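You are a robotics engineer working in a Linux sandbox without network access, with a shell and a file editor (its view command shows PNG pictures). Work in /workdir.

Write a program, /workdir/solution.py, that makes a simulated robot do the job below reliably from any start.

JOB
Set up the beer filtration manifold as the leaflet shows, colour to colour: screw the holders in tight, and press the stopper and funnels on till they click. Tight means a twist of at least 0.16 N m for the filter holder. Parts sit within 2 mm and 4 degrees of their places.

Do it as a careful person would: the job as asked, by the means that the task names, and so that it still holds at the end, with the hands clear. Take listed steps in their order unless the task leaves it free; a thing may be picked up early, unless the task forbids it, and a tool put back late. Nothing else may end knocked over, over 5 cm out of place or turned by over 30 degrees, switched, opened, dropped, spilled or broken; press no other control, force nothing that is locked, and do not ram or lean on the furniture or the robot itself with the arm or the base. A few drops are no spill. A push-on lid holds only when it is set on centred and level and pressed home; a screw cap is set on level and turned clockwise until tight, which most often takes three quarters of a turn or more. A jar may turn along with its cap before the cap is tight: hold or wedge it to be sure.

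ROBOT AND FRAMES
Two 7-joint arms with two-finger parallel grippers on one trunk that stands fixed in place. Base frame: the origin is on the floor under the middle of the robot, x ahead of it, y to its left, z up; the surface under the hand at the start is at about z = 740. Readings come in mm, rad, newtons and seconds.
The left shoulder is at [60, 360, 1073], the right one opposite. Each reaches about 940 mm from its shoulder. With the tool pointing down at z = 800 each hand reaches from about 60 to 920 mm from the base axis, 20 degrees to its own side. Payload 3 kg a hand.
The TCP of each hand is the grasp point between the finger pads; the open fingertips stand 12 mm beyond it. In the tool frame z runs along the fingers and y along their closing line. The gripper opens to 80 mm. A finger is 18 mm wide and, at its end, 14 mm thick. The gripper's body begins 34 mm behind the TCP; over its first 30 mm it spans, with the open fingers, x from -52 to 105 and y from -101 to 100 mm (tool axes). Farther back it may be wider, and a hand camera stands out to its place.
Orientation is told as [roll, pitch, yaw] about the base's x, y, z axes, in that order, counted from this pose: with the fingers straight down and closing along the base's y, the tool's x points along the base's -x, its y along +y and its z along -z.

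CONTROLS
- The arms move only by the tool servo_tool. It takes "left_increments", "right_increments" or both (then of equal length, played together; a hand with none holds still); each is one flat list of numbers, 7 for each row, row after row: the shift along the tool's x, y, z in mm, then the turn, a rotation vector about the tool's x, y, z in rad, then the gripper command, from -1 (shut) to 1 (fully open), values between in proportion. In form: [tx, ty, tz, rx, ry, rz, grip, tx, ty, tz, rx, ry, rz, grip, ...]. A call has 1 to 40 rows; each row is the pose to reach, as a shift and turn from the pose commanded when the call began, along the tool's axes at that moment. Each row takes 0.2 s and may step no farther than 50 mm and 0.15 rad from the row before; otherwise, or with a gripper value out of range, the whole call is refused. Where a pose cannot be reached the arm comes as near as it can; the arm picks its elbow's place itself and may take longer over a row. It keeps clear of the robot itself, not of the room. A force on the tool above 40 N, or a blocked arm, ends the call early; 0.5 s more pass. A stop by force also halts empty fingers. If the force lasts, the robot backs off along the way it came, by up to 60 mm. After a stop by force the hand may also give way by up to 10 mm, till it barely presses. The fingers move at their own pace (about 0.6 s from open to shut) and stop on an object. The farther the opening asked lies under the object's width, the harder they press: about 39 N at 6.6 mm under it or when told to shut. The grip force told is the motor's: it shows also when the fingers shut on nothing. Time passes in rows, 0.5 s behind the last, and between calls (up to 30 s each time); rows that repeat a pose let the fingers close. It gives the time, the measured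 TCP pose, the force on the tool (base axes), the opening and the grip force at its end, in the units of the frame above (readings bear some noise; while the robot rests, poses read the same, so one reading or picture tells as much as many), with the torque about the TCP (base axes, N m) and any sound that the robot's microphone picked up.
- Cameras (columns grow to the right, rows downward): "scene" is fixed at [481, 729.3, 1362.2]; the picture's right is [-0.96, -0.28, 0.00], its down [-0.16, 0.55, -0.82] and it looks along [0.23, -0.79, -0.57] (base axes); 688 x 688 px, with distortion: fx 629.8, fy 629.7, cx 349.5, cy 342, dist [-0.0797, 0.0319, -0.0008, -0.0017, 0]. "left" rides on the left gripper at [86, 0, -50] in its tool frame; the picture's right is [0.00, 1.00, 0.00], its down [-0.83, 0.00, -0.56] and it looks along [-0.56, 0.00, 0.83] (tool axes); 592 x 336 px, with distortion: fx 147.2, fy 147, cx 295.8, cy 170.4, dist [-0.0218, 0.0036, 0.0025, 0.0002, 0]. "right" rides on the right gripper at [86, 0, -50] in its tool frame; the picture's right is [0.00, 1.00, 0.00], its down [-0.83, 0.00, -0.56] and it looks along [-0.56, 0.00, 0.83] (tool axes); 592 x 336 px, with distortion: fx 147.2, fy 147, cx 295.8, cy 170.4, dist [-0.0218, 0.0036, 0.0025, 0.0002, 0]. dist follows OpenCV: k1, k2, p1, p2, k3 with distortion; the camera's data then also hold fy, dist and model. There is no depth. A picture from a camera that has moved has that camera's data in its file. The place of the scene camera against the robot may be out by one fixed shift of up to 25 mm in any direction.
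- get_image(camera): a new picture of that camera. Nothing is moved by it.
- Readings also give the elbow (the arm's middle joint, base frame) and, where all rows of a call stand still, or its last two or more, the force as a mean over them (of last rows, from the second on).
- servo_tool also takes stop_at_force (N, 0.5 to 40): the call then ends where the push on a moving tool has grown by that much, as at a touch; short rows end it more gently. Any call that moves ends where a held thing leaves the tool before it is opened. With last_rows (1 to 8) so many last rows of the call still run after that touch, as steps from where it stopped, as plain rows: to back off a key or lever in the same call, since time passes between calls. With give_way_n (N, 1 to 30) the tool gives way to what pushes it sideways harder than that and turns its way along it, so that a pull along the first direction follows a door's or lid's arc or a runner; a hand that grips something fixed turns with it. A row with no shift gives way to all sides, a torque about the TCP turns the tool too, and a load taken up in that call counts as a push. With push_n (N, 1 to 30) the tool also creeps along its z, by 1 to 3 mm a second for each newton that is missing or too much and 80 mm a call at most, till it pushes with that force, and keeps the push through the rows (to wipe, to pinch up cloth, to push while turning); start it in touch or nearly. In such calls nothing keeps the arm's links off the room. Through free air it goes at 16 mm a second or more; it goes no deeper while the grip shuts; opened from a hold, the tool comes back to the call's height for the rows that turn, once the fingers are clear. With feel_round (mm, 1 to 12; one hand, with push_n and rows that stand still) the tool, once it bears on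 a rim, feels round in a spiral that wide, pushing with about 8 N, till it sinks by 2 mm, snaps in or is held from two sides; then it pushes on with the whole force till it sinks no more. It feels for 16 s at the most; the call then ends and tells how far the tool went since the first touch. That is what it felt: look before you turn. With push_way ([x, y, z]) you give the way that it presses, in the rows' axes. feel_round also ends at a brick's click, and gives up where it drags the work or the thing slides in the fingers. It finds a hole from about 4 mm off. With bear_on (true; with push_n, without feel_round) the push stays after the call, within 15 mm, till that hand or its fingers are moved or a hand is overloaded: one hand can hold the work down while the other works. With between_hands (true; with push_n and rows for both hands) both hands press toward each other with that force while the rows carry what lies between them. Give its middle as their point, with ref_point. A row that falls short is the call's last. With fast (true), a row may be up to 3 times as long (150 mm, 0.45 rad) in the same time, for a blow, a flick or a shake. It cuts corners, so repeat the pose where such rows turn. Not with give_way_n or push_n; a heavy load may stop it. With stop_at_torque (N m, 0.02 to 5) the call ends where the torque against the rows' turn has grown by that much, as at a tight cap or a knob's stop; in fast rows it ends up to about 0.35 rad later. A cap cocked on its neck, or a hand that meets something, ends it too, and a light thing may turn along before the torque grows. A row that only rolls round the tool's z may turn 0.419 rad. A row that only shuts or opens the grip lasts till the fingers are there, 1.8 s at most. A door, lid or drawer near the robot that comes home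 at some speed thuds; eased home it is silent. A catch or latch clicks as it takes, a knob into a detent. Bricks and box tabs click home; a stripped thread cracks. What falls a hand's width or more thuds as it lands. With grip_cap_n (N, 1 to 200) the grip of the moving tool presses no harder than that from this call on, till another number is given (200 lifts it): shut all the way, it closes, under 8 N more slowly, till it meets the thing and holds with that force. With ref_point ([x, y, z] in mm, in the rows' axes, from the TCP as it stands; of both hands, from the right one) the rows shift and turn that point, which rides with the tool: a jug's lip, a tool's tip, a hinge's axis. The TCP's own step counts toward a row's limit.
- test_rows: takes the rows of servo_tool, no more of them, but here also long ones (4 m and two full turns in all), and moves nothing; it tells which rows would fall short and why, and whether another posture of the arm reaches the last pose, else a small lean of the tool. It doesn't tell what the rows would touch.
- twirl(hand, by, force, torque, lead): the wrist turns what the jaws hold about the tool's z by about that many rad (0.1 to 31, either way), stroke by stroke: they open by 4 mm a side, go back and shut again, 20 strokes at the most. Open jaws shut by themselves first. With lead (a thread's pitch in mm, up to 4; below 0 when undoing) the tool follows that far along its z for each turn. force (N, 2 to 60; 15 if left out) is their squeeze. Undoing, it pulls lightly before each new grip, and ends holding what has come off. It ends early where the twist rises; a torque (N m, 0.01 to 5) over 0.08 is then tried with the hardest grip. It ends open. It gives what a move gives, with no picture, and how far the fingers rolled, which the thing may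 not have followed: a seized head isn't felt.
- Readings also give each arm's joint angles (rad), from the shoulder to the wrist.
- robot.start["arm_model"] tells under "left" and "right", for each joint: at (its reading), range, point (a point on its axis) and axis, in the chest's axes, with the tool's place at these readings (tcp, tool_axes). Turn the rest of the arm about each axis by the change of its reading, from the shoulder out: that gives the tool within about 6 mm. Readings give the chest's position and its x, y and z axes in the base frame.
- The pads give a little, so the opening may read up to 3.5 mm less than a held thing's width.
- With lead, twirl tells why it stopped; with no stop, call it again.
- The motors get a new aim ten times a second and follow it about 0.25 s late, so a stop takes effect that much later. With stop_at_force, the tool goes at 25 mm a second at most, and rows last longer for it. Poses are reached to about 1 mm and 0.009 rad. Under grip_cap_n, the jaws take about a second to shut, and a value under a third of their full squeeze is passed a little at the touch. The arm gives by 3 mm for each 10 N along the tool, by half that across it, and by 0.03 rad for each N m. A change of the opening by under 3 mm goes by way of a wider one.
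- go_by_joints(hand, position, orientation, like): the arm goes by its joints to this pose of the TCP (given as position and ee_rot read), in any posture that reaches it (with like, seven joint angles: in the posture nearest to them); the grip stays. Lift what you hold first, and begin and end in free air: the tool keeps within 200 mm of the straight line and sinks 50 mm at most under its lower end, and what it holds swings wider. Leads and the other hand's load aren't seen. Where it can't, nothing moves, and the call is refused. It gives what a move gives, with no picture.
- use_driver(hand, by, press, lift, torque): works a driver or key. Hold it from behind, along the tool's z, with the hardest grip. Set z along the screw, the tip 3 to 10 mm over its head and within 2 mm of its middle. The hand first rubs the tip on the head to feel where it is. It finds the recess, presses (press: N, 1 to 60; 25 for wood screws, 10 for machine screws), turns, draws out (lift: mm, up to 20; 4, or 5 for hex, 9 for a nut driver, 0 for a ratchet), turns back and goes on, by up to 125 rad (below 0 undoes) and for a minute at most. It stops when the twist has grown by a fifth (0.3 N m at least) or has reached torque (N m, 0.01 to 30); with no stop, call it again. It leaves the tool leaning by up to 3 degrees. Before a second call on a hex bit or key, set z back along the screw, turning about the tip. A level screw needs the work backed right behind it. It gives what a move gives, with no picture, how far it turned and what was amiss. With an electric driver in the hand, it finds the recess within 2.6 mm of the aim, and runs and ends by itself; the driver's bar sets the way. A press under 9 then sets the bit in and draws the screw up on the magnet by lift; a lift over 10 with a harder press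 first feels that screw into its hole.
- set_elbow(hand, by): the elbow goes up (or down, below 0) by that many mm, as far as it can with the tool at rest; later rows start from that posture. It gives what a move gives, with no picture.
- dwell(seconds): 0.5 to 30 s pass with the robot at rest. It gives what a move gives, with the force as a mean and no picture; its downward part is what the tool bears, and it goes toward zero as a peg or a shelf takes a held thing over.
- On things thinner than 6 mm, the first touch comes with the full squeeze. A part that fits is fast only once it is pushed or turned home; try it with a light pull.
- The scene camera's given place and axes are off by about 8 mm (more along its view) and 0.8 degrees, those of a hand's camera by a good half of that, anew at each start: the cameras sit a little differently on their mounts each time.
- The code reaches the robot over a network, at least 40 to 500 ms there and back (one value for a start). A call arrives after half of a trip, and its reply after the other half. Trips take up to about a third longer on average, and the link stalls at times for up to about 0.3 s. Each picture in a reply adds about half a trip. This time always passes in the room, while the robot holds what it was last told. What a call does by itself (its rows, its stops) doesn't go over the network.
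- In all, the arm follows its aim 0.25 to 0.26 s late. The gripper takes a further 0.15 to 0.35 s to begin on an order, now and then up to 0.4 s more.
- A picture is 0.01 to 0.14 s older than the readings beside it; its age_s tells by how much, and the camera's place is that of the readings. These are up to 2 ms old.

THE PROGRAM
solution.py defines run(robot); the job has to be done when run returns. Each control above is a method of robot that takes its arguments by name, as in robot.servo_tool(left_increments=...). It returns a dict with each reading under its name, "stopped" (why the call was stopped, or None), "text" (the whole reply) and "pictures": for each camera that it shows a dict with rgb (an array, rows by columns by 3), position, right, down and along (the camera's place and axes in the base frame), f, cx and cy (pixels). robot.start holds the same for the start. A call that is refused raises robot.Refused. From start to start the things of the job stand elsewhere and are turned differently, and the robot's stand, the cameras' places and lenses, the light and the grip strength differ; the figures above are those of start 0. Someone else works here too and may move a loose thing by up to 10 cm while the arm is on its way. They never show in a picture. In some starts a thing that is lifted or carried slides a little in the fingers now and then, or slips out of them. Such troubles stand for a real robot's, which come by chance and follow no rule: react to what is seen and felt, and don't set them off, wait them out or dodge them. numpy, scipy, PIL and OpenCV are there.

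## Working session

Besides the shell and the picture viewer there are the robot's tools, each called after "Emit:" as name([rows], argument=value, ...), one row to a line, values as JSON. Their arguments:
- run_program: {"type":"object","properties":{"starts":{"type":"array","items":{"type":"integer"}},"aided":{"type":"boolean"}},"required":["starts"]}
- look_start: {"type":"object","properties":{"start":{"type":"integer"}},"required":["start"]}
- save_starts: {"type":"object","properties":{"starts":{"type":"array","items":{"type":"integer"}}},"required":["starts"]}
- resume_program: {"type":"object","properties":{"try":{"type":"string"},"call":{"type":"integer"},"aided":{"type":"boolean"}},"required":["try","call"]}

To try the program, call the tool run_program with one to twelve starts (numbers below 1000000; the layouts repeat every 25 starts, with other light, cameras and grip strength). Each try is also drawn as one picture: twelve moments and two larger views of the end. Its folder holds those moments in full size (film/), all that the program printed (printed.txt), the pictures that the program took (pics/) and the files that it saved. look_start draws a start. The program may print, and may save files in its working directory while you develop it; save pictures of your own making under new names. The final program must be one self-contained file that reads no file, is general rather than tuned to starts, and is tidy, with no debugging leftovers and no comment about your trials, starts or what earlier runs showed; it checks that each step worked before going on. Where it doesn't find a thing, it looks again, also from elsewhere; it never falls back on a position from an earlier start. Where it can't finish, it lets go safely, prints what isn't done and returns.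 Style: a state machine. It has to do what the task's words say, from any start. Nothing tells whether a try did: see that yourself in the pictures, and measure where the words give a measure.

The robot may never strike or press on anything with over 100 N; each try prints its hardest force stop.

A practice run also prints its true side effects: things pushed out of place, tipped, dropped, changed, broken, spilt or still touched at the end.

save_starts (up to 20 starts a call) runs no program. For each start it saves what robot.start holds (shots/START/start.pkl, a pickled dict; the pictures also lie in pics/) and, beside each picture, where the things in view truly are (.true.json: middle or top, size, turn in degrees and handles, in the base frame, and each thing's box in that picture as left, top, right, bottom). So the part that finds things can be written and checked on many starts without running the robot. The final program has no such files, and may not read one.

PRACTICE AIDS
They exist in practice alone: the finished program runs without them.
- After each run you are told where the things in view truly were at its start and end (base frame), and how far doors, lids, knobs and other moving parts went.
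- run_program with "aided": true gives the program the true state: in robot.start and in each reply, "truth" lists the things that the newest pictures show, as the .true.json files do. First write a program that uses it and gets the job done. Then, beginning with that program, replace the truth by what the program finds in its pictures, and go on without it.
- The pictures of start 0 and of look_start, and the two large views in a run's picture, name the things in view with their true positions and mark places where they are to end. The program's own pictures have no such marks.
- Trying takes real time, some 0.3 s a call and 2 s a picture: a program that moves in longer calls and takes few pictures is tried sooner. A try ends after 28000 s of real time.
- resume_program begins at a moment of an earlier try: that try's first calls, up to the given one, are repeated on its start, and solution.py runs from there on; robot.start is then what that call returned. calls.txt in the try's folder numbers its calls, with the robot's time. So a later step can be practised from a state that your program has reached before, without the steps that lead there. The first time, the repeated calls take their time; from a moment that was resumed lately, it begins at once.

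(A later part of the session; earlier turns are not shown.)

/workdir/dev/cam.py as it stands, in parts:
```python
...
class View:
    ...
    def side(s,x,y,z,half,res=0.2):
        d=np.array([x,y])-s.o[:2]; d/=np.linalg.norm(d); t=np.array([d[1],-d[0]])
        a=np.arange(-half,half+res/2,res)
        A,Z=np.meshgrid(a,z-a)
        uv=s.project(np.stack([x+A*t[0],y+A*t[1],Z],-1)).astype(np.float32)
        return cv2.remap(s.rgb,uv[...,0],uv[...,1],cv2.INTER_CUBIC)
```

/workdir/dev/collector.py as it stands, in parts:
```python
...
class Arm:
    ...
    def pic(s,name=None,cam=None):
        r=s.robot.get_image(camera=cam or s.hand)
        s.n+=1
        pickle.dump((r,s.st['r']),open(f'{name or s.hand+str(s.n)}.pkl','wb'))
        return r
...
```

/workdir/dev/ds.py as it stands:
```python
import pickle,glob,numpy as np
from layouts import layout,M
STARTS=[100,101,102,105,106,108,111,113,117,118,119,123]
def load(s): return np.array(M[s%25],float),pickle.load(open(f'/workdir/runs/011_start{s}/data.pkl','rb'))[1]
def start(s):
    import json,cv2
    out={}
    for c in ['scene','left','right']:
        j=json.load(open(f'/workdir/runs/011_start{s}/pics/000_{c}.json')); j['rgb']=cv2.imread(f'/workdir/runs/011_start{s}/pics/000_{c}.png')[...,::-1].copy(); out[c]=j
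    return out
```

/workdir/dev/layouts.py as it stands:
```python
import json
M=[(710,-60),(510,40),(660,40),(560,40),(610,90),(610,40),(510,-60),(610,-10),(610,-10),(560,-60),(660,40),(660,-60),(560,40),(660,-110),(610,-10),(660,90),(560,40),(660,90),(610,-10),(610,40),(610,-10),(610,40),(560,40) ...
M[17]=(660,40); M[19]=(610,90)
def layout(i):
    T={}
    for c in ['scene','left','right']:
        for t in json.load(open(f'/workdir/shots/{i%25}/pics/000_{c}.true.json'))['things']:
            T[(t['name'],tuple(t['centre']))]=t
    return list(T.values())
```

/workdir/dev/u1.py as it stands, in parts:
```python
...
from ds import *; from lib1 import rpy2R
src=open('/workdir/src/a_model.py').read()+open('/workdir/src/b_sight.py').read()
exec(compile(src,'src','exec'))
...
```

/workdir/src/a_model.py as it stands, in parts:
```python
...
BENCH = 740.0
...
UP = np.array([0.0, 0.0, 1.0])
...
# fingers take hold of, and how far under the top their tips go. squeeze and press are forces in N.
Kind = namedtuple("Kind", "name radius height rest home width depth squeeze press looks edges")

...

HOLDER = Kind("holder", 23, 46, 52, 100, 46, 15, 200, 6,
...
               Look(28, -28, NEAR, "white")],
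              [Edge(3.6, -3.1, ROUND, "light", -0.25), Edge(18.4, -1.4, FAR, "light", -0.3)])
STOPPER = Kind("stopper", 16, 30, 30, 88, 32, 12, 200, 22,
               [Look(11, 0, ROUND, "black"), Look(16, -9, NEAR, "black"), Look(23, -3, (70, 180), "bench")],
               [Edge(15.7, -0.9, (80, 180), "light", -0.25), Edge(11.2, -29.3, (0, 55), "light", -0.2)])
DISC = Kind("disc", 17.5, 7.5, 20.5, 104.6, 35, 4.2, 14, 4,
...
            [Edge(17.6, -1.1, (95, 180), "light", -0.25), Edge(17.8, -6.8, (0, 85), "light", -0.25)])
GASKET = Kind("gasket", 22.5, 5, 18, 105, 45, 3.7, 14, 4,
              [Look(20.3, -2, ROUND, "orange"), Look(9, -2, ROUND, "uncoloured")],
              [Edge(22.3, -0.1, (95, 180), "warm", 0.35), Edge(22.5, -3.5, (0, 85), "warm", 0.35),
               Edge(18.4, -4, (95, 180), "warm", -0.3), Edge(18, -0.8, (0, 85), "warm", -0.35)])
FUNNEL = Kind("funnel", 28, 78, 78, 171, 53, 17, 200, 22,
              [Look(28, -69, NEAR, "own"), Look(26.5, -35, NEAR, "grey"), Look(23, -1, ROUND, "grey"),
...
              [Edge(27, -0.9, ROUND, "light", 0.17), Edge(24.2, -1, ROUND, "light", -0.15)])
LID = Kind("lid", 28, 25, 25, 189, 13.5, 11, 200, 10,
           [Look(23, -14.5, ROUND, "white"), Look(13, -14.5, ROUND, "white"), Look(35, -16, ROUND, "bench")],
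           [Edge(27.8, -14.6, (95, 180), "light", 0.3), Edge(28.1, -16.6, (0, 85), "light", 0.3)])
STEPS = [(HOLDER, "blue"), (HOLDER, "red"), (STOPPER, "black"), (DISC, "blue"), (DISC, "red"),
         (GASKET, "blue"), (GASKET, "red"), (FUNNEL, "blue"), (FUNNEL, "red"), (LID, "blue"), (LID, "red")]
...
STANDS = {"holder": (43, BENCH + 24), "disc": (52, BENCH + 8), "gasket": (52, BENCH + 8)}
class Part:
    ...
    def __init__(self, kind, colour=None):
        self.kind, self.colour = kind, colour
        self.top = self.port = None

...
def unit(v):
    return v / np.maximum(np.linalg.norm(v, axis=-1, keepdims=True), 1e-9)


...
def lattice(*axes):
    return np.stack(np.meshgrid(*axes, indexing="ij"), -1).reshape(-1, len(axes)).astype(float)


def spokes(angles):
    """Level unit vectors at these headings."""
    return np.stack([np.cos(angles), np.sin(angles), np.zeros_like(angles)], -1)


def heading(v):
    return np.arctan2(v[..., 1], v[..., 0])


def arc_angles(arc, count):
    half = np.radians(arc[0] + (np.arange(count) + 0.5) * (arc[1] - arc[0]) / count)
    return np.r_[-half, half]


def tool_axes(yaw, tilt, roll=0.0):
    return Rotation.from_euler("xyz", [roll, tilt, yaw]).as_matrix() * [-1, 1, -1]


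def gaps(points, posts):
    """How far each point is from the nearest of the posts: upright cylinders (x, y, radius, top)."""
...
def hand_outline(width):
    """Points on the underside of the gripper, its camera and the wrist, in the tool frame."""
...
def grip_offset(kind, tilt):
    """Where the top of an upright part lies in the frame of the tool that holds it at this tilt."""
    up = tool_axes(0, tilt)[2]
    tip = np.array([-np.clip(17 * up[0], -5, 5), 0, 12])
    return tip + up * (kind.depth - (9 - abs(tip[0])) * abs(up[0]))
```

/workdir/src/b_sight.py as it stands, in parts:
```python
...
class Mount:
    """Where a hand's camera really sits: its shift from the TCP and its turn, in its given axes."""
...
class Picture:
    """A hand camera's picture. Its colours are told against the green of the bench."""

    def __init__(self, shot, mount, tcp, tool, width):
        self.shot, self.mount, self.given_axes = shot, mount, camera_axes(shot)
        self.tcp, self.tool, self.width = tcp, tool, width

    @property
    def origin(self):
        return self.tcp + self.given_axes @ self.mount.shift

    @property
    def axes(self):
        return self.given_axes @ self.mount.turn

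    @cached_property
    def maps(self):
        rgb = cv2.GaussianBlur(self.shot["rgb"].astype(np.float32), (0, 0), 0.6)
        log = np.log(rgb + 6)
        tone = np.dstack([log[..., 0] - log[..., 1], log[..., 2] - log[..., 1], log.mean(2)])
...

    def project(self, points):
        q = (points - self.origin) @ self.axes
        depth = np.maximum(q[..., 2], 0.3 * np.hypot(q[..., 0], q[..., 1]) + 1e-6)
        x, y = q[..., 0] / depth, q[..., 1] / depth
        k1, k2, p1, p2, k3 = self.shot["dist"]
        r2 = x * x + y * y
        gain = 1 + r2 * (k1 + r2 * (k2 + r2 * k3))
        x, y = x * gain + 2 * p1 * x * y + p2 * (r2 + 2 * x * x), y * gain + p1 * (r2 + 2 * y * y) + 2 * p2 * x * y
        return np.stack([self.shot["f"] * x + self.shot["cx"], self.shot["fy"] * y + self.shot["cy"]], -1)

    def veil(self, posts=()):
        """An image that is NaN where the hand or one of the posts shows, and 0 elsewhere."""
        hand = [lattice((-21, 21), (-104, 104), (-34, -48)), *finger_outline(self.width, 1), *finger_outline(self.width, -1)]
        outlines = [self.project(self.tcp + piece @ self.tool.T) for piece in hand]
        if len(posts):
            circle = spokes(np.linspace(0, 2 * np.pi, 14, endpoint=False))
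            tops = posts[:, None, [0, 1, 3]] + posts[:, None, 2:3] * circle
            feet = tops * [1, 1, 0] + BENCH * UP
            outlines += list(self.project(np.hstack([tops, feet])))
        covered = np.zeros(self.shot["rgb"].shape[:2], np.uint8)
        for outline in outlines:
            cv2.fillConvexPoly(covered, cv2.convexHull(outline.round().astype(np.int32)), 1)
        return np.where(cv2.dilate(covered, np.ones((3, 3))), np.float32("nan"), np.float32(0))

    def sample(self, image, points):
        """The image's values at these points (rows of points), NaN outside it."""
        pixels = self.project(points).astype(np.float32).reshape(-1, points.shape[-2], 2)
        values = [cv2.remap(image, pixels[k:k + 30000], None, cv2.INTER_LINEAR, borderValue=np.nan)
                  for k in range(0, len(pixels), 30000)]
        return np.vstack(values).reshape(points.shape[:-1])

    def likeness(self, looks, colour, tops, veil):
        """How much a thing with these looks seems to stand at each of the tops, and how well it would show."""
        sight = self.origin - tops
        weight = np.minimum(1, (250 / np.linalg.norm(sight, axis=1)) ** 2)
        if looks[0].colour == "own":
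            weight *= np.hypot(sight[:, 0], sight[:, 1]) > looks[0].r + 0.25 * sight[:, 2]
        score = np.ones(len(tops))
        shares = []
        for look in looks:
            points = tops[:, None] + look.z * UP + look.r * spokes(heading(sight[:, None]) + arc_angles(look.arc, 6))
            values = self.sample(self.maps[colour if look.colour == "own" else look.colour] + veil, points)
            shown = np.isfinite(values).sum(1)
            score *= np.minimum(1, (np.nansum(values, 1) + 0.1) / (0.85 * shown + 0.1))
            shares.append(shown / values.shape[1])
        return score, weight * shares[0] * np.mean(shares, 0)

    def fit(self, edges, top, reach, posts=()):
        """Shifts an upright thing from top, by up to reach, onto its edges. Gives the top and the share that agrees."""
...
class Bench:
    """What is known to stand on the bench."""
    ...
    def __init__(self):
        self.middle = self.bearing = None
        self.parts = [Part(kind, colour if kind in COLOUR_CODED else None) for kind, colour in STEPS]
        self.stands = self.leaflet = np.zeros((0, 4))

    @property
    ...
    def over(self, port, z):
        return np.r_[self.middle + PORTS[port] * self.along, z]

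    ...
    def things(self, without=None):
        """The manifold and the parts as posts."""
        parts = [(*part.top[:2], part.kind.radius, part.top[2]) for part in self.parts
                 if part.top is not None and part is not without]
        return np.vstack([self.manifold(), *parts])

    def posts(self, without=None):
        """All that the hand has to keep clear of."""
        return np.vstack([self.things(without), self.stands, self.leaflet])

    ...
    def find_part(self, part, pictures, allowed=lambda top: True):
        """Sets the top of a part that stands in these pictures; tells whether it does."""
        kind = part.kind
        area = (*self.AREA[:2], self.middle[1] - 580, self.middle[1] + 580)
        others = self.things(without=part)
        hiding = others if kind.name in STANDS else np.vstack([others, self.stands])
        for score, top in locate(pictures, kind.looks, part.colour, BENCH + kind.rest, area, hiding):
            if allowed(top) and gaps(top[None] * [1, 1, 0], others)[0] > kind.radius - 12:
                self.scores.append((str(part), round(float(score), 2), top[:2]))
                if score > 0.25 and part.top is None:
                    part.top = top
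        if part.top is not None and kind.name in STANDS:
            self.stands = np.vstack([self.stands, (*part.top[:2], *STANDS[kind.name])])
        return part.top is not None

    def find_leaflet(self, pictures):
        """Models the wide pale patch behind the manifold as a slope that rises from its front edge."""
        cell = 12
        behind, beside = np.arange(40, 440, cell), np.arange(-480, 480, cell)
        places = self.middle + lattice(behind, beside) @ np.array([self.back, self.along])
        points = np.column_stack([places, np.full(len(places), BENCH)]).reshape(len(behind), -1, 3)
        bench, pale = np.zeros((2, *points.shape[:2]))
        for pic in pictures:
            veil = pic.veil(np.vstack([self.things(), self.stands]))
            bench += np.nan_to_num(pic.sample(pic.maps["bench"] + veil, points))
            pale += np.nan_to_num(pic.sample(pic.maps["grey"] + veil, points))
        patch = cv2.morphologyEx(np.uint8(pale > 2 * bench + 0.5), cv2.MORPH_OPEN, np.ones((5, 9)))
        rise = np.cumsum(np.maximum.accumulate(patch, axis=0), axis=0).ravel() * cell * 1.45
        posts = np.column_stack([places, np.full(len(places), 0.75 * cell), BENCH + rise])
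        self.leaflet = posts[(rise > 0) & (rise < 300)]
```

```bash
cd /workdir/src; python3 - <<'E'
s=open('b_sight.py').read()
a=s.index('    def project(self, points):'); b=s.index('    def veil(')
s=s[:a]+'''    def project(self, points):
        x, y, z = np.float32(self.axes.T @ (points - self.origin).reshape(-1, 3).T)
        depth = np.maximum(z, 0.3 * np.sqrt(x * x + y * y) + 1e-6)
        x, y = x / depth, y / depth
        k1, k2, p1, p2, k3 = map(float, self.shot["dist"])
        r2 = x * x + y * y
        gain = 1 + r2 * (k1 + r2 * (k2 + r2 * k3)) + 2 * (p1 * y + p2 * x)
        pixels = [self.shot["f"] * (x * gain + p2 * r2) + self.shot["cx"], self.shot["fy"] * (y * gain + p1 * r2) + self.shot["cy"]]
        return np.float32(np.stack(pixels, -1)).reshape(*points.shape[:-1], 2)

'''+s[b:]
s=s.replace("self.project(points).astype(np.float32).reshape","self.project(points).reshape")
s=s.replace('''            points = tops[:, None] + look.z * UP + look.r * spokes(heading(sight[:, None]) + arc_angles(look.arc, 6))
''','''            rim = look.r * facing[:, None] * np.exp(1j * arc_angles(look.arc, 6))
            points = tops[:, None] + np.stack([rim.real, rim.imag, np.full(rim.shape, look.z)], -1)
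''').replace('''        score = np.ones(len(tops))
''','''        facing, score = np.exp(1j * heading(sight)), np.ones(len(tops))
''')
s=s.replace("        self.stands = self.leaflet = np.zeros((0, 4))\n","        self.leaflet = np.zeros((0, 4))\n")
s=s.replace('''    def posts(self, without=None):''','''    @property
    def stands(self):
        return np.array([part.stand for part in self.parts if part.stand]).reshape(-1, 4)

    def posts(self, without=None):''')
s=s.replace("self.stands = np.vstack([self.stands, (*part.top[:2], *STANDS[kind.name])])","part.stand = (*part.top[:2], *STANDS[kind.name])")
s=s.replace('''    def find_leaflet(''','''    def take_stock(self, pictures):
        """Looks in these pictures for each part whose place isn't known; gives those still missing."""
        def by_gasket(top):
            gaskets = [part.stand for part in self.parts if part.kind is GASKET and part.stand]
            return any(abs(np.hypot(*(top[:2] - stand[:2])) - 70) < 15 for stand in gaskets)

        for kind in (HOLDER, FUNNEL, GASKET, DISC, STOPPER, LID):
            for part in self.parts:
                if part.kind is kind and part.top is None:
                    self.find_part(part, pictures, by_gasket if kind is DISC else lambda top: True)
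        return [part for part in self.parts if part.top is None]

    def update(self, pic):
        """Corrects the places of the loose parts that the picture shows, and forgets those that are gone."""
        for part in self.parts:
            if part.port or part.top is None:
                continue
            others = self.things(without=part)
            nearby = part.top + lattice((-8, -4, 0, 4, 8), (-8, -4, 0, 4, 8), (0,))
            score, weight = pic.likeness(part.kind.looks, part.colour, nearby, pic.veil(others))
            if weight.min() > 0.6 and score.max() < 0.15:
                print('   gone', part, part.top, score.max())
                part.top = None
            elif weight.min() > 0.6 and np.linalg.norm(pic.origin - part.top) < 220:
                top, share = pic.fit(part.kind.edges, part.top, 6, others)
                if share > 0.6:
                    part.top = top

    def find_leaflet(''')
open('b_sight.py','w').write(s)
s=open('a_model.py').read()
s=s.replace("self.top = self.port = None","self.top = self.port = self.stand = None")
s=s.replace('"name radius height rest home width depth squeeze press looks edges"','"name radius height rest home entry width depth squeeze press lean looks edges"')
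s=s.replace('Kind("holder", 23, 46, 52, 100, 46, 15, 200, 6,','Kind("holder", 23, 46, 52, 100, 18, 46, 15, 200, 6, 0.35,')
s=s.replace('Kind("stopper", 16, 30, 30, 88, 32, 12, 200, 22,','Kind("stopper", 16, 30, 30, 88, 14, 32, 12, 200, 22, 0.35,')
s=s.replace('Kind("disc", 17.5, 7.5, 20.5, 104.6, 35, 4.2, 14, 4,','Kind("disc", 17.5, 7.5, 20.5, 104.6, 3, 35, 4.2, 14, 4, 0.2,')
s=s.replace('Kind("gasket", 22.5, 5, 18, 105, 45, 3.7, 14, 4,','Kind("gasket", 22.5, 5, 18, 105, 5, 45, 3.7, 14, 4, 0.2,')
s=s.replace('Kind("funnel", 28, 78, 78, 171, 53, 17, 200, 22,','Kind("funnel", 28, 78, 78, 171, 12, 53, 17, 200, 22, 0.35,')
s=s.replace('Kind("lid", 28, 25, 25, 189, 13.5, 11, 200, 10,','Kind("lid", 28, 25, 25, 189, 7, 13.5, 11, 200, 8, 0.5,')
open('a_model.py','w').write(s)
E
cat > c_move.py <<'E'
# ---------------------------------------------------------------------------- moving

class Trouble(Exception):
    """Something went otherwise than planned; the step can be tried again."""


class Pose(namedtuple("Pose", "position yaw tilt")):
    """A pose of the TCP. The tool tilts only about its closing line; yaw counts whole turns of the wrist."""

    @property
    def axes(self):
        return tool_axes(self.yaw, self.tilt)

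    def shifted(self, shift):
        return self._replace(position=self.position + shift)

    def at_least(self, z):
        return self.shifted(max(0, z - self.position[2]) * UP)

    def steps_to(self, other):
        count = int(max(np.linalg.norm(other.position - self.position) / 20, abs(other.yaw - self.yaw) / 0.2)) + 2
        return [Pose(*(a + u * (b - a) for a, b in zip(self, other))) for u in np.linspace(0, 1, count)]


def holding(offset, top, yaw, tilt):
    """The pose that brings the point at this offset in the tool frame to top."""
    return Pose(top - tool_axes(yaw, tilt) @ offset, yaw, tilt)


class Arm:
    """One arm with its gripper and its camera."""

    WRIST, WRIST_OFFSET, SPAN = 207, 88, 706

    def __init__(self, robot, side):
        self.robot, self.side, self.reply = robot, side, robot.start
        self.sign = 1 if side == "left" else -1
        self.shoulder = np.array([60.0, 360 * self.sign, 1073])
        self.park = Pose(np.array([420.0, 430 * self.sign, 1000]), 0.0, 0.2)
        self.mount = Mount(robot.start["pictures"][side], self.position)
        self.opening = 80.0

    def read(self, name):
        return np.array(self.reply[f"{self.side}_{name}"], float)

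    @property
    def position(self):
        return self.read("position")

    @property
    def width(self):
        return float(self.read("grip_width"))

    @property
    def angles(self):
        """Yaw, tilt and roll, with the whole turns of the yaw taken from the last joint."""
        roll, tilt, yaw = self.read("ee_rot")
        wound = heading(self.position - self.shoulder) + self.sign * self.read("joint angles")[6]
        return np.array([yaw + 2 * np.pi * np.round((wound - yaw) / (2 * np.pi)), tilt, roll])

    @property
    def pose(self):
        return Pose(self.position, *self.angles[:2])

    def yaws(self, point):
        """The yaws that the wrist can take over this point, and how far each is from an easy one."""
        ahead = heading(point - self.shoulder)
        yaws = ahead + self.sign * np.arange(-3.2, 1.61, 0.16)
        return zip(yaws, abs(yaws - ahead / 2))

    def stretch(self, pose):
        """How far the wrist would be from the shoulder."""
        fingers = pose.axes[:, 2]
        wrist = pose.position - self.WRIST * fingers - self.shoulder
        return np.hypot(wrist @ fingers, np.linalg.norm(np.cross(wrist, fingers)) - self.WRIST_OFFSET)

    def reaches(self, pose):
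        return self.stretch(pose) < self.SPAN and self.sign * pose.position[1] > -270

    def outline(self, pose, hand):
        """The hand's points at this pose, with the underside of the forearm."""
        axes = pose.axes
        wrist = pose.position - self.WRIST * axes[:, 2]
        inward = unit(self.shoulder - wrist)
        forearm = lattice((40, 80, 130, 190, 250), (-40, 0, 40), (-58,)) @ [inward, np.cross(UP, inward), UP]
        return np.vstack([pose.position + hand @ axes.T, wrist + forearm])

    def servo(self, rows, **options):
        grip = self.opening / 40 - 1
        increments = [float(value) for row in rows for value in (*row, grip)]
        self.reply = self.robot.servo_tool(**{f"{self.side}_increments": increments}, **options)

    def glide(self, goal, pace, **options):
        """One call in a straight line from the measured pose; it starts and ends softly unless it feels its way."""
        start, turn = self.angles, np.r_[goal.yaw, goal.tilt, 0] - self.angles
        shift, axes = goal.position - self.position, tool_axes(*self.angles)
        count = int(np.ceil(max(np.linalg.norm(shift) / pace, np.linalg.norm(turn) / 0.13, 1e-3)))
        speed = np.ones(min(count, 40))
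        if count > 1 and not options:
            speed = np.r_[0.3, 0.7, speed[1:], 0.7, 0.3, 0]
        self.servo([np.r_[u * shift @ axes, Rotation.from_matrix(axes.T @ tool_axes(*(start + u * turn))).as_rotvec()]
                    for u in np.cumsum(speed) / speed.sum()], **options)

    def move(self, goal, pace=40):
        """Goes in a straight line through free air."""
        for _ in range(5):
            now = self.pose
            if np.linalg.norm(goal.position - now.position) < 3 and abs(goal.yaw - now.yaw) + abs(goal.tilt - now.tilt) < 0.03:
                return
            share = min(1, 2.6 / max(abs(goal.yaw - now.yaw), 1e-6), 30 * pace / max(np.linalg.norm(goal.position - now.position), 1))
            self.glide(Pose(*(a + share * (b - a) for a, b in zip(now, goal))), pace)
            if self.reply["stopped"]:
                raise Trouble(f"the {self.side} arm was stopped: {self.reply['stopped']}")
        raise Trouble(f"the {self.side} arm can't get to its place")

    def align(self, goal):
        """Takes out what is left of the error in the level directions and in the angles."""
        for _ in range(4):
            error = (goal.position - self.position) * [1, 1, 0]
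            if np.linalg.norm(error) < 0.3 and abs(self.angles - [goal.yaw, goal.tilt, 0]).max() < 0.008:
                break
            self.glide(goal._replace(position=self.position + error), 5)

    def lower(self, z, pace, force):
        """Goes straight down to z; tells whether that force stopped it."""
        drop = self.position[2] - z
        if drop <= 0.2:
            return False
        down = -tool_axes(*self.angles)[2]
        count = min(40, int(np.ceil(drop / pace)))
        self.servo([np.r_[down * drop * (k + 1) / count, 0, 0, 0] for k in range(count)], stop_at_force=force)
        return bool(self.reply["stopped"])

    def set_fingers(self, opening, **options):
        self.opening = min(80.0, opening)
        self.servo(np.zeros((3, 6)), **options)

    def look(self):
        """Takes a picture once the arm is at rest."""
        for _ in range(4):
            before = self.position
            self.reply = self.robot.dwell(seconds=0.5)
            if np.linalg.norm(self.position - before) < 0.3:
                break
        shot = self.robot.get_image(camera=self.side)["pictures"][self.side]
        return Picture(shot, self.mount, self.position, tool_axes(*self.angles), self.width)


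# ---------------------------------------------------------------------------- planning

Plan = namedtuple("Plan", "cost arm pick place")
FINGER_ROOM = 14  # how much wider than a part the fingers open
SAFE_Z = BENCH + 90  # over every loose part, wherever it may have got to


def best_grip(arm, kind, top, tilt, posts, banned=()):
    """The cheapest (cost, pose) at this tilt from which the arm holds a part at top, or None."""
    hand, offset = hand_outline(kind.width + FINGER_ROOM), grip_offset(kind, tilt)
    best = None
    for yaw, twist in sorted(arm.yaws(top), key=lambda pair: pair[1]):
        if best and best[0] < 3 * twist:
            break
        pose = holding(offset, top, yaw, tilt)
        if any(side == arm.side and abs(yaw - bad) < 0.4 for side, bad in banned):
            continue
        if arm.reaches(pose) and arm.reaches(pose.shifted(60 * UP).at_least(BENCH + 150)):
            room = gaps(arm.outline(pose, hand), posts).min()
            cost = 3 * twist + 3 * max(0, 8 - room) + 0.15 * max(0, arm.stretch(pose) - 670)
            if room > 3 and (best is None or cost < best[0]):
                best = cost, pose
    return best


def plan_transfer(arms, part, goal, posts, banned=()):
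    """The cheapest Plan for one arm to bring the part's top to goal, or None."""
    around_goal = posts[np.linalg.norm(posts[:, :2] - goal[:2], axis=1) > 2]
    plans = []
    for tilt, arm in product((0, -0.1, 0.1, -0.2, 0.2, -0.35, 0.35, -0.5, 0.5), arms):
        base = 30 * abs(tilt) + 0.01 * abs(part.top[1] - arm.shoulder[1])
        if abs(tilt) > part.kind.lean or any(plan.cost < base for plan in plans):
            continue
        place = best_grip(arm, part.kind, goal, tilt, around_goal)
        pick = place and best_grip(arm, part.kind, part.top, tilt, posts, banned)
        if pick:
            plans.append(Plan(base + pick[0] + place[0], arm, pick[1], place[1]))
    return min(plans, key=lambda plan: plan.cost, default=None)


def plan_view(arm, kind, top, yaw, posts, standoff=45):
    """A pose near this yaw from which the arm's camera sees a part at top closely and wholly."""
    hand = hand_outline(arm.opening)
    rim = top + kind.radius * spokes(np.linspace(0, 2 * np.pi, 10, endpoint=False)) - min(kind.height, 12) * UP
    choices = [(2 * abs(turn - yaw) + 0.06 * lift + 0.05 * more + 10 * abs(tilt), turn, lift, more, tilt)
               for (turn, _), lift, more, tilt in product(arm.yaws(top), (0, 40, 90), (0, 40), (0, -0.25))]
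    best = None
    for cost, turn, lift, more, tilt in sorted(choices):
        if best and best[0] < cost:
            break
        height = max(SAFE_Z + 65, top[2] + 100) + lift
        camera = np.r_[top[:2], height] - (standoff + more) * spokes(turn)
        pose = holding(np.array([86, 0, -50]), camera, turn, tilt).at_least(SAFE_Z + 15)
        if arm.reaches(pose) and gaps(arm.outline(pose, hand), posts).min() > 10:
            rays = rim + np.linspace(0.05, 1, 16)[:, None, None] * (camera - rim)
            others = posts[np.linalg.norm(posts[:, :2] - top[:2], axis=1) > 2]
            cost += 20 * (gaps(rays.reshape(-1, 3), others).reshape(16, -1).min(0) < 1).mean()
            if best is None or cost < best[0]:
                best = cost, pose
    if best is None:
        raise Trouble(f"there is no view of the {kind.name}")
    return best[1]


def plan_way(arm, goal, hand, posts):
    """Poses that lead to goal: up, across (if need be by way of a point nearer the robot) and down."""
    start = arm.pose
    for inward, z in product((0, 130), np.arange(SAFE_Z + 15, 1050, 20)):
        way = [start.at_least(z), goal.at_least(z)]
        if inward:
            middle = Pose(*((a + b) / 2 for a, b in zip(*way)))
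            way.insert(1, middle.shifted([-inward, 0, 0]))
        poses = [pose for a, b in zip(way, way[1:]) for pose in a.steps_to(b)]
        outlines = (arm.outline(pose, hand) for pose in poses)
        if all(points[:, 2].min() > SAFE_Z and gaps(points, posts).min() > 9 for points in outlines):
            if max(map(arm.stretch, poses)) < arm.SPAN + 9:
                return way + [goal]
    raise Trouble(f"there is no free way for the {arm.side} hand")


E
cd ../dev; cat > u3.py <<'E'
import sys,time,pickle,copy
from ds import *
src=''.join(open('/workdir/src/'+f).read() for f in('a_model.py','b_sight.py','c_move.py'))
exec(compile(src,'src','exec'))
np.set_printoptions(precision=2,suppress=True,linewidth=200)
NM={'filter holder':'holder','filter funnel':'funnel','funnel lid':'lid','rubber stopper':'stopper','sintered disc':'disc','gasket ring':'gasket'}
class Rb: start=pickle.load(open('/workdir/shots/0/start.pkl','rb'))
def world(i):
    B=Bench(); B.middle=np.array(M[i],float); B.bearing=np.pi/2; T=layout(i)
    for k in (HOLDER,STOPPER,DISC,GASKET,FUNNEL,LID):
        ts=sorted([t for t in T if NM.get(t['name'])==k.name],key=lambda t:-t['centre'][1])
        for p,t in zip([p for p in B.parts if p.kind is k],ts):
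            p.top=np.array([*t['centre'][:2],BENCH+k.rest])
            if k.name in STANDS: p.stand=(*p.top[:2],*STANDS[k.name])
    L=[t for t in T if 'leaflet' in t['name']]
    return B,L
if __name__=='__main__':
  arms=[Arm(Rb,'left'),Arm(Rb,'right')]
  for i in range(25):
    B,L=world(i); out=[]; t0=time.time()
    if i<3: print(L)
    for p,(k,c) in zip(B.parts,STEPS):
        if p.top is None: out.append('?'); continue
        g=B.over(c,BENCH+k.home); pl=plan_transfer(arms,p,g,B.posts(without=p))
        if pl is None: out.append(f'**{k.name} NONE**')
        elif pl.pick.tilt or pl.cost>12: out.append(f'{k.name}:{pl.arm.side[0]} t{pl.pick.tilt} y{pl.pick.yaw:.1f} c{pl.cost:.0f}')
        p.top=g; p.port=c
    print(i,'%.1fs'%(time.time()-t0),*out,sep=' | ')
E
python3 u3.py
```

```text
[]
0 | 0.6s | holder:l t-0.2 y-0.0 c13 | funnel:l t-0.1 y-0.1 c9
[{'name': 'manifold leaflet', 'centre': [769.0, 154.0, 873.0], 'size': [420.0, 193.0, 265.0], 'yaw': -84.0, 'tilt': 0, 'foot_top_z': [740.0, 1005.0], 'box': [339, 160, 571, 292]}]
1 | 0.3s
[]
2 | 1.6s | disc:r t-0.1 y0.1 c6 | lid:l t-0.5 y-0.3 c18
3 | 0.3s
4 | 0.5s
5 | 0.8s | funnel:l t-0.2 y-0.1 c13
6 | 1.1s | lid:r t-0.35 y-0.1 c14
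7 | 0.4s
8 | 2.2s | lid:r t-0.35 y0.4 c15 | **lid NONE**
9 | 0.8s | lid:r t0.5 y0.2 c18
10 | 0.8s | stopper:r t-0.1 y-0.2 c13 | funnel:l t0.1 y-0.1 c6
11 | 1.6s | lid:r t-0.5 y-0.2 c21
12 | 0.4s | lid:l t-0.1 y-0.1 c7
13 | 1.6s | stopper:r t-0.35 y0.3 c21 | funnel:r t-0.35 y0.7 c27 | lid:r t0.1 y-0.3 c7
14 | 0.3s
15 | 0.7s | stopper:r t-0.1 y0.3 c9 | disc:r t-0.1 y0.1 c10
16 | 0.8s | lid:l t-0.35 y-0.4 c17
17 | 1.6s | lid:l t-0.35 y-0.1 c14 | **lid NONE**
18 | 0.2s
19 | 0.6s
20 | 0.5s | funnel:r t0.1 y0.0 c7
21 | 0.3s
22 | 0.3s
23 | 0.2s
24 | 0.4s | stopper:r t0.1 y0.1 c6
```

```bash
cd /workdir && ls -la . src dev && cat src/a_model.py
```

```text
.:
total 52
drwxr-xr-x  8 agent agent  4096 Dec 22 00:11 .
drwxr-xr-x 22 root  root   4096 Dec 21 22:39 ..
drwxr-xr-x  2 agent agent  4096 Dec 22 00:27 dev
drwxr-xr-x  2 agent agent  4096 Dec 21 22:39 pics
drwxr-xr-x 22 agent agent  4096 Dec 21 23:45 runs
drwxr-xr-x 27 agent agent  4096 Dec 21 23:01 shots
-rw-r--r--  1 agent agent 16676 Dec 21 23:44 solution.py
drwxr-xr-x  2 agent agent  4096 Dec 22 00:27 src
drwxr-xr-x  3 agent agent  4096 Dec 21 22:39 start0

dev:
total 5496
drwxr-xr-x 2 agent agent    4096 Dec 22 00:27 .
drwxr-xr-x 8 agent agent    4096 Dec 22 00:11 ..
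-rw-r--r-- 1 agent agent 1305106 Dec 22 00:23 a.png
-rw-r--r-- 1 agent agent 2894586 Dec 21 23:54 b.png
-rw-r--r-- 1 agent agent    2291 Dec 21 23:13 ba.py
-rw-r--r-- 1 agent agent 1292515 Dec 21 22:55 c.png
-rw-r--r-- 1 agent agent    1340 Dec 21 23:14 cam.py
-rw-r--r-- 1 agent agent   16676 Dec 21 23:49 collector.py
-rw-r--r-- 1 agent agent     497 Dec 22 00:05 ds.py
-rw-r--r-- 1 agent agent     518 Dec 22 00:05 layouts.py
-rw-r--r-- 1 agent agent    2612 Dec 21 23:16 lib0.py
-rw-r--r-- 1 agent agent    3754 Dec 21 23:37 lib1.py
-rw-r--r-- 1 agent agent     839 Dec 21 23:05 mont.py
-rw-r--r-- 1 agent agent    2149 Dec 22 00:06 mounts.pkl
-rw-r--r-- 1 agent agent    7111 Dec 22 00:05 p1.py
-rw-r--r-- 1 agent agent     638 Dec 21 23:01 stat.py
-rw-r--r-- 1 agent agent     346 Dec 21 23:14 t1.py
-rw-r--r-- 1 agent agent    2957 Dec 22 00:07 t10.py
-rw-r--r-- 1 agent agent    1290 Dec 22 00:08 t11.py
-rw-r--r-- 1 agent agent     647 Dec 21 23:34 t2.py
-rw-r--r-- 1 agent agent     356 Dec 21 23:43 t3.py
-rw-r--r-- 1 agent agent     825 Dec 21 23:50 t4.py
-rw-r--r-- 1 agent agent    1369 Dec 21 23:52 t5.py
-rw-r--r-- 1 agent agent     350 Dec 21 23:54 t6.py
-rw-r--r-- 1 agent agent    1831 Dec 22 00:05 t7.py
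-rw-r--r-- 1 agent agent     848 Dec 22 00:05 t8.py
-rw-r--r-- 1 agent agent    1189 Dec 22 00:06 t9.py
-rw-r--r-- 1 agent agent    1933 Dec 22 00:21 u1.py
-rw-r--r-- 1 agent agent     798 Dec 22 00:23 u2.py
-rw-r--r-- 1 agent agent    1526 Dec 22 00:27 u3.py

src:
total 48
drwxr-xr-x 2 agent agent  4096 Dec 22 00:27 .
drwxr-xr-x 8 agent agent  4096 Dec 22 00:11 ..
-rw-r--r-- 1 agent agent  7005 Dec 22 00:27 a_model.py
-rw-r--r-- 1 agent agent 16850 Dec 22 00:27 b_sight.py
-rw-r--r-- 1 agent agent 10765 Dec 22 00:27 c_move.py
"""Sets up the beer filtration manifold as its leaflet shows.

The order is: holders, stopper, sintered discs, gaskets, funnels, lids. Lengths are in mm and
angles in rad, in the robot's base frame. Every part is round and is told by the middle of its top.
"""
from collections import namedtuple
from functools import cached_property
from itertools import product

import cv2
import numpy as np
from scipy.optimize import least_squares
from scipy.spatial.transform import Rotation

# ---------------------------------------------------------------------------- the things

BENCH = 740.0
PORT_TOP = BENCH + 72
PORTS = {"red": -95.0, "black": 0.0, "blue": 95.0}  # places along the manifold
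STEEP = 0.7
UP = np.array([0.0, 0.0, 1.0])

# A circle round a thing's axis, z above its top. Its arc is in degrees from the side that faces
# the camera. A Look shows a colour there ("own": the thing's colour code); across an Edge the
# channel falls outward by about that step.
Look = namedtuple("Look", "r z arc colour")
Edge = namedtuple("Edge", "r z arc channel step")
ROUND, NEAR, FAR = (0, 180), (0, 70), (110, 180)

# rest and home: the top's height over the bench before and after fitting. width and depth: what the
# fingers take hold of, and how far under the top their tips go. squeeze and press are forces in N.
Kind = namedtuple("Kind", "name radius height rest home entry width depth squeeze press lean looks edges")

PORT_LOOKS = [Look(18.5, -11, (0, 50), "own"), Look(15.3, 0, ROUND, "grey"), Look(6, -3, ROUND, "dim")]
PORT_EDGES = [Edge(12.5, -2.6, ROUND, "light", -0.25)]

HOLDER = Kind("holder", 23, 46, 52, 100, 18, 46, 15, 200, 6, 0.35,
              [Look(23, -19, (0, 50), "own"), Look(19, 0, ROUND, "grey"), Look(10, -2, ROUND, "grey"),
               Look(28, -28, NEAR, "white")],
              [Edge(3.6, -3.1, ROUND, "light", -0.25), Edge(18.4, -1.4, FAR, "light", -0.3)])
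STOPPER = Kind("stopper", 16, 30, 30, 88, 14, 32, 12, 200, 22, 0.35,
               [Look(11, 0, ROUND, "black"), Look(16, -9, NEAR, "black"), Look(23, -3, (70, 180), "bench")],
               [Edge(15.7, -0.9, (80, 180), "light", -0.25), Edge(11.2, -29.3, (0, 55), "light", -0.2)])
DISC = Kind("disc", 17.5, 7.5, 20.5, 104.6, 3, 35, 4.2, 14, 4, 0.2,
            [Look(15, -1, ROUND, "mottled"), Look(10, -1, ROUND, "mottled"), Look(29, -4, ROUND, "plain")],
            [Edge(17.6, -1.1, (95, 180), "light", -0.25), Edge(17.8, -6.8, (0, 85), "light", -0.25)])
GASKET = Kind("gasket", 22.5, 5, 18, 105, 5, 45, 3.7, 14, 4, 0.2,
              [Look(20.3, -2, ROUND, "orange"), Look(9, -2, ROUND, "uncoloured")],
              [Edge(22.3, -0.1, (95, 180), "warm", 0.35), Edge(22.5, -3.5, (0, 85), "warm", 0.35),
               Edge(18.4, -4, (95, 180), "warm", -0.3), Edge(18, -0.8, (0, 85), "warm", -0.35)])
FUNNEL = Kind("funnel", 28, 78, 78, 171, 12, 53, 17, 200, 22, 0.35,
              [Look(28, -69, NEAR, "own"), Look(26.5, -35, NEAR, "grey"), Look(23, -1, ROUND, "grey"),
               Look(36, -78, NEAR, "bench")],
              [Edge(27, -0.9, ROUND, "light", 0.17), Edge(24.2, -1, ROUND, "light", -0.15)])
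LID = Kind("lid", 28, 25, 25, 189, 7, 13.5, 11, 200, 8, 0.5,
           [Look(23, -14.5, ROUND, "white"), Look(13, -14.5, ROUND, "white"), Look(35, -16, ROUND, "bench")],
           [Edge(27.8, -14.6, (95, 180), "light", 0.3), Edge(28.1, -16.6, (0, 85), "light", 0.3)])

STEPS = [(HOLDER, "blue"), (HOLDER, "red"), (STOPPER, "black"), (DISC, "blue"), (DISC, "red"),
         (GASKET, "blue"), (GASKET, "red"), (FUNNEL, "blue"), (FUNNEL, "red"), (LID, "blue"), (LID, "red")]
COLOUR_CODED = (HOLDER, FUNNEL)
# The socket block and the drying board, as a radius and a top round each part that they bear.
STANDS = {"holder": (43, BENCH + 24), "disc": (52, BENCH + 8), "gasket": (52, BENCH + 8)}


class Part:
    """A loose part. top is None while its place isn't known; port is set once it is fitted."""

    def __init__(self, kind, colour=None):
        self.kind, self.colour = kind, colour
        self.top = self.port = self.stand = None

    def __str__(self):
        return f"{self.colour} {self.kind.name}" if self.colour else self.kind.name

    def suits(self, kind, colour):
        return self.kind is kind and self.colour in (None, colour)


# ---------------------------------------------------------------------------- geometry

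def unit(v):
    return v / np.maximum(np.linalg.norm(v, axis=-1, keepdims=True), 1e-9)


def soft(x):
    """A soft step from 0 at x = -1 to 1 at x = 1."""
    return np.clip(0.5 + 0.5 * x, 0, 1)


def lattice(*axes):
    return np.stack(np.meshgrid(*axes, indexing="ij"), -1).reshape(-1, len(axes)).astype(float)


def spokes(angles):
    """Level unit vectors at these headings."""
    return np.stack([np.cos(angles), np.sin(angles), np.zeros_like(angles)], -1)


def heading(v):
    return np.arctan2(v[..., 1], v[..., 0])


def arc_angles(arc, count):
    half = np.radians(arc[0] + (np.arange(count) + 0.5) * (arc[1] - arc[0]) / count)
    return np.r_[-half, half]


def tool_axes(yaw, tilt, roll=0.0):
    return Rotation.from_euler("xyz", [roll, tilt, yaw]).as_matrix() * [-1, 1, -1]


def gaps(points, posts):
    """How far each point is from the nearest of the posts: upright cylinders (x, y, radius, top)."""
    low, high = points.min(0), points.max(0)
    margin = posts[:, 2:3] + 30
    near = ((posts[:, :2] > low[:2] - margin) & (posts[:, :2] < high[:2] + margin)).all(1)
    posts = posts[near & (posts[:, 3] > low[2] - 30)]
    beside = np.hypot(points[:, :1] - posts[:, 0], points[:, 1:2] - posts[:, 1]) - posts[:, 2]
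    return np.maximum(beside, points[:, 2:] - posts[:, 3]).min(1, initial=30.0)


def finger_outline(width, side):
    """The corners of one finger's pad and of its link, in the tool frame."""
    inner = side * width / 2
    pad = lattice((-9, 9), (inner, inner + side * 14), (12, -7))
    return pad, np.vstack([pad[1::2], lattice((-11, 11), (inner + side * 18, inner + side * 38), (-34,))])


def hand_outline(width):
    """Points on the underside of the gripper, its camera and the wrist, in the tool frame."""
    across = np.linspace(-102, 102, 18)
    pieces = [lattice((-21, 0, 21), across, (-34,)), lattice((-25, 25), across, (-62,)),
              lattice((-30, 30), across, (-95,)), lattice((-52, -40), (-16, 0, 16), (-47, -82)),
              lattice((72, 90, 110), (-14, 14), (-44, -84)), lattice((40, 55), (-7, 7), (-70,)),
              48 * spokes(np.linspace(0, 2 * np.pi, 16)) - 108 * UP, lattice((-25, 25), (65, 88), (-108,))]
    for side in (-1, 1):
        pad, link = finger_outline(width, side)
        pieces += [pad, (pad[:4] + pad[4:]) / 2, (link[:4] + link[4:]) / 2]
    return np.vstack(pieces)


def grip_offset(kind, tilt):
    """Where the top of an upright part lies in the frame of the tool that holds it at this tilt."""
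    up = tool_axes(0, tilt)[2]
    tip = np.array([-np.clip(17 * up[0], -5, 5), 0, 12])
    return tip + up * (kind.depth - (9 - abs(tip[0])) * abs(up[0]))
```

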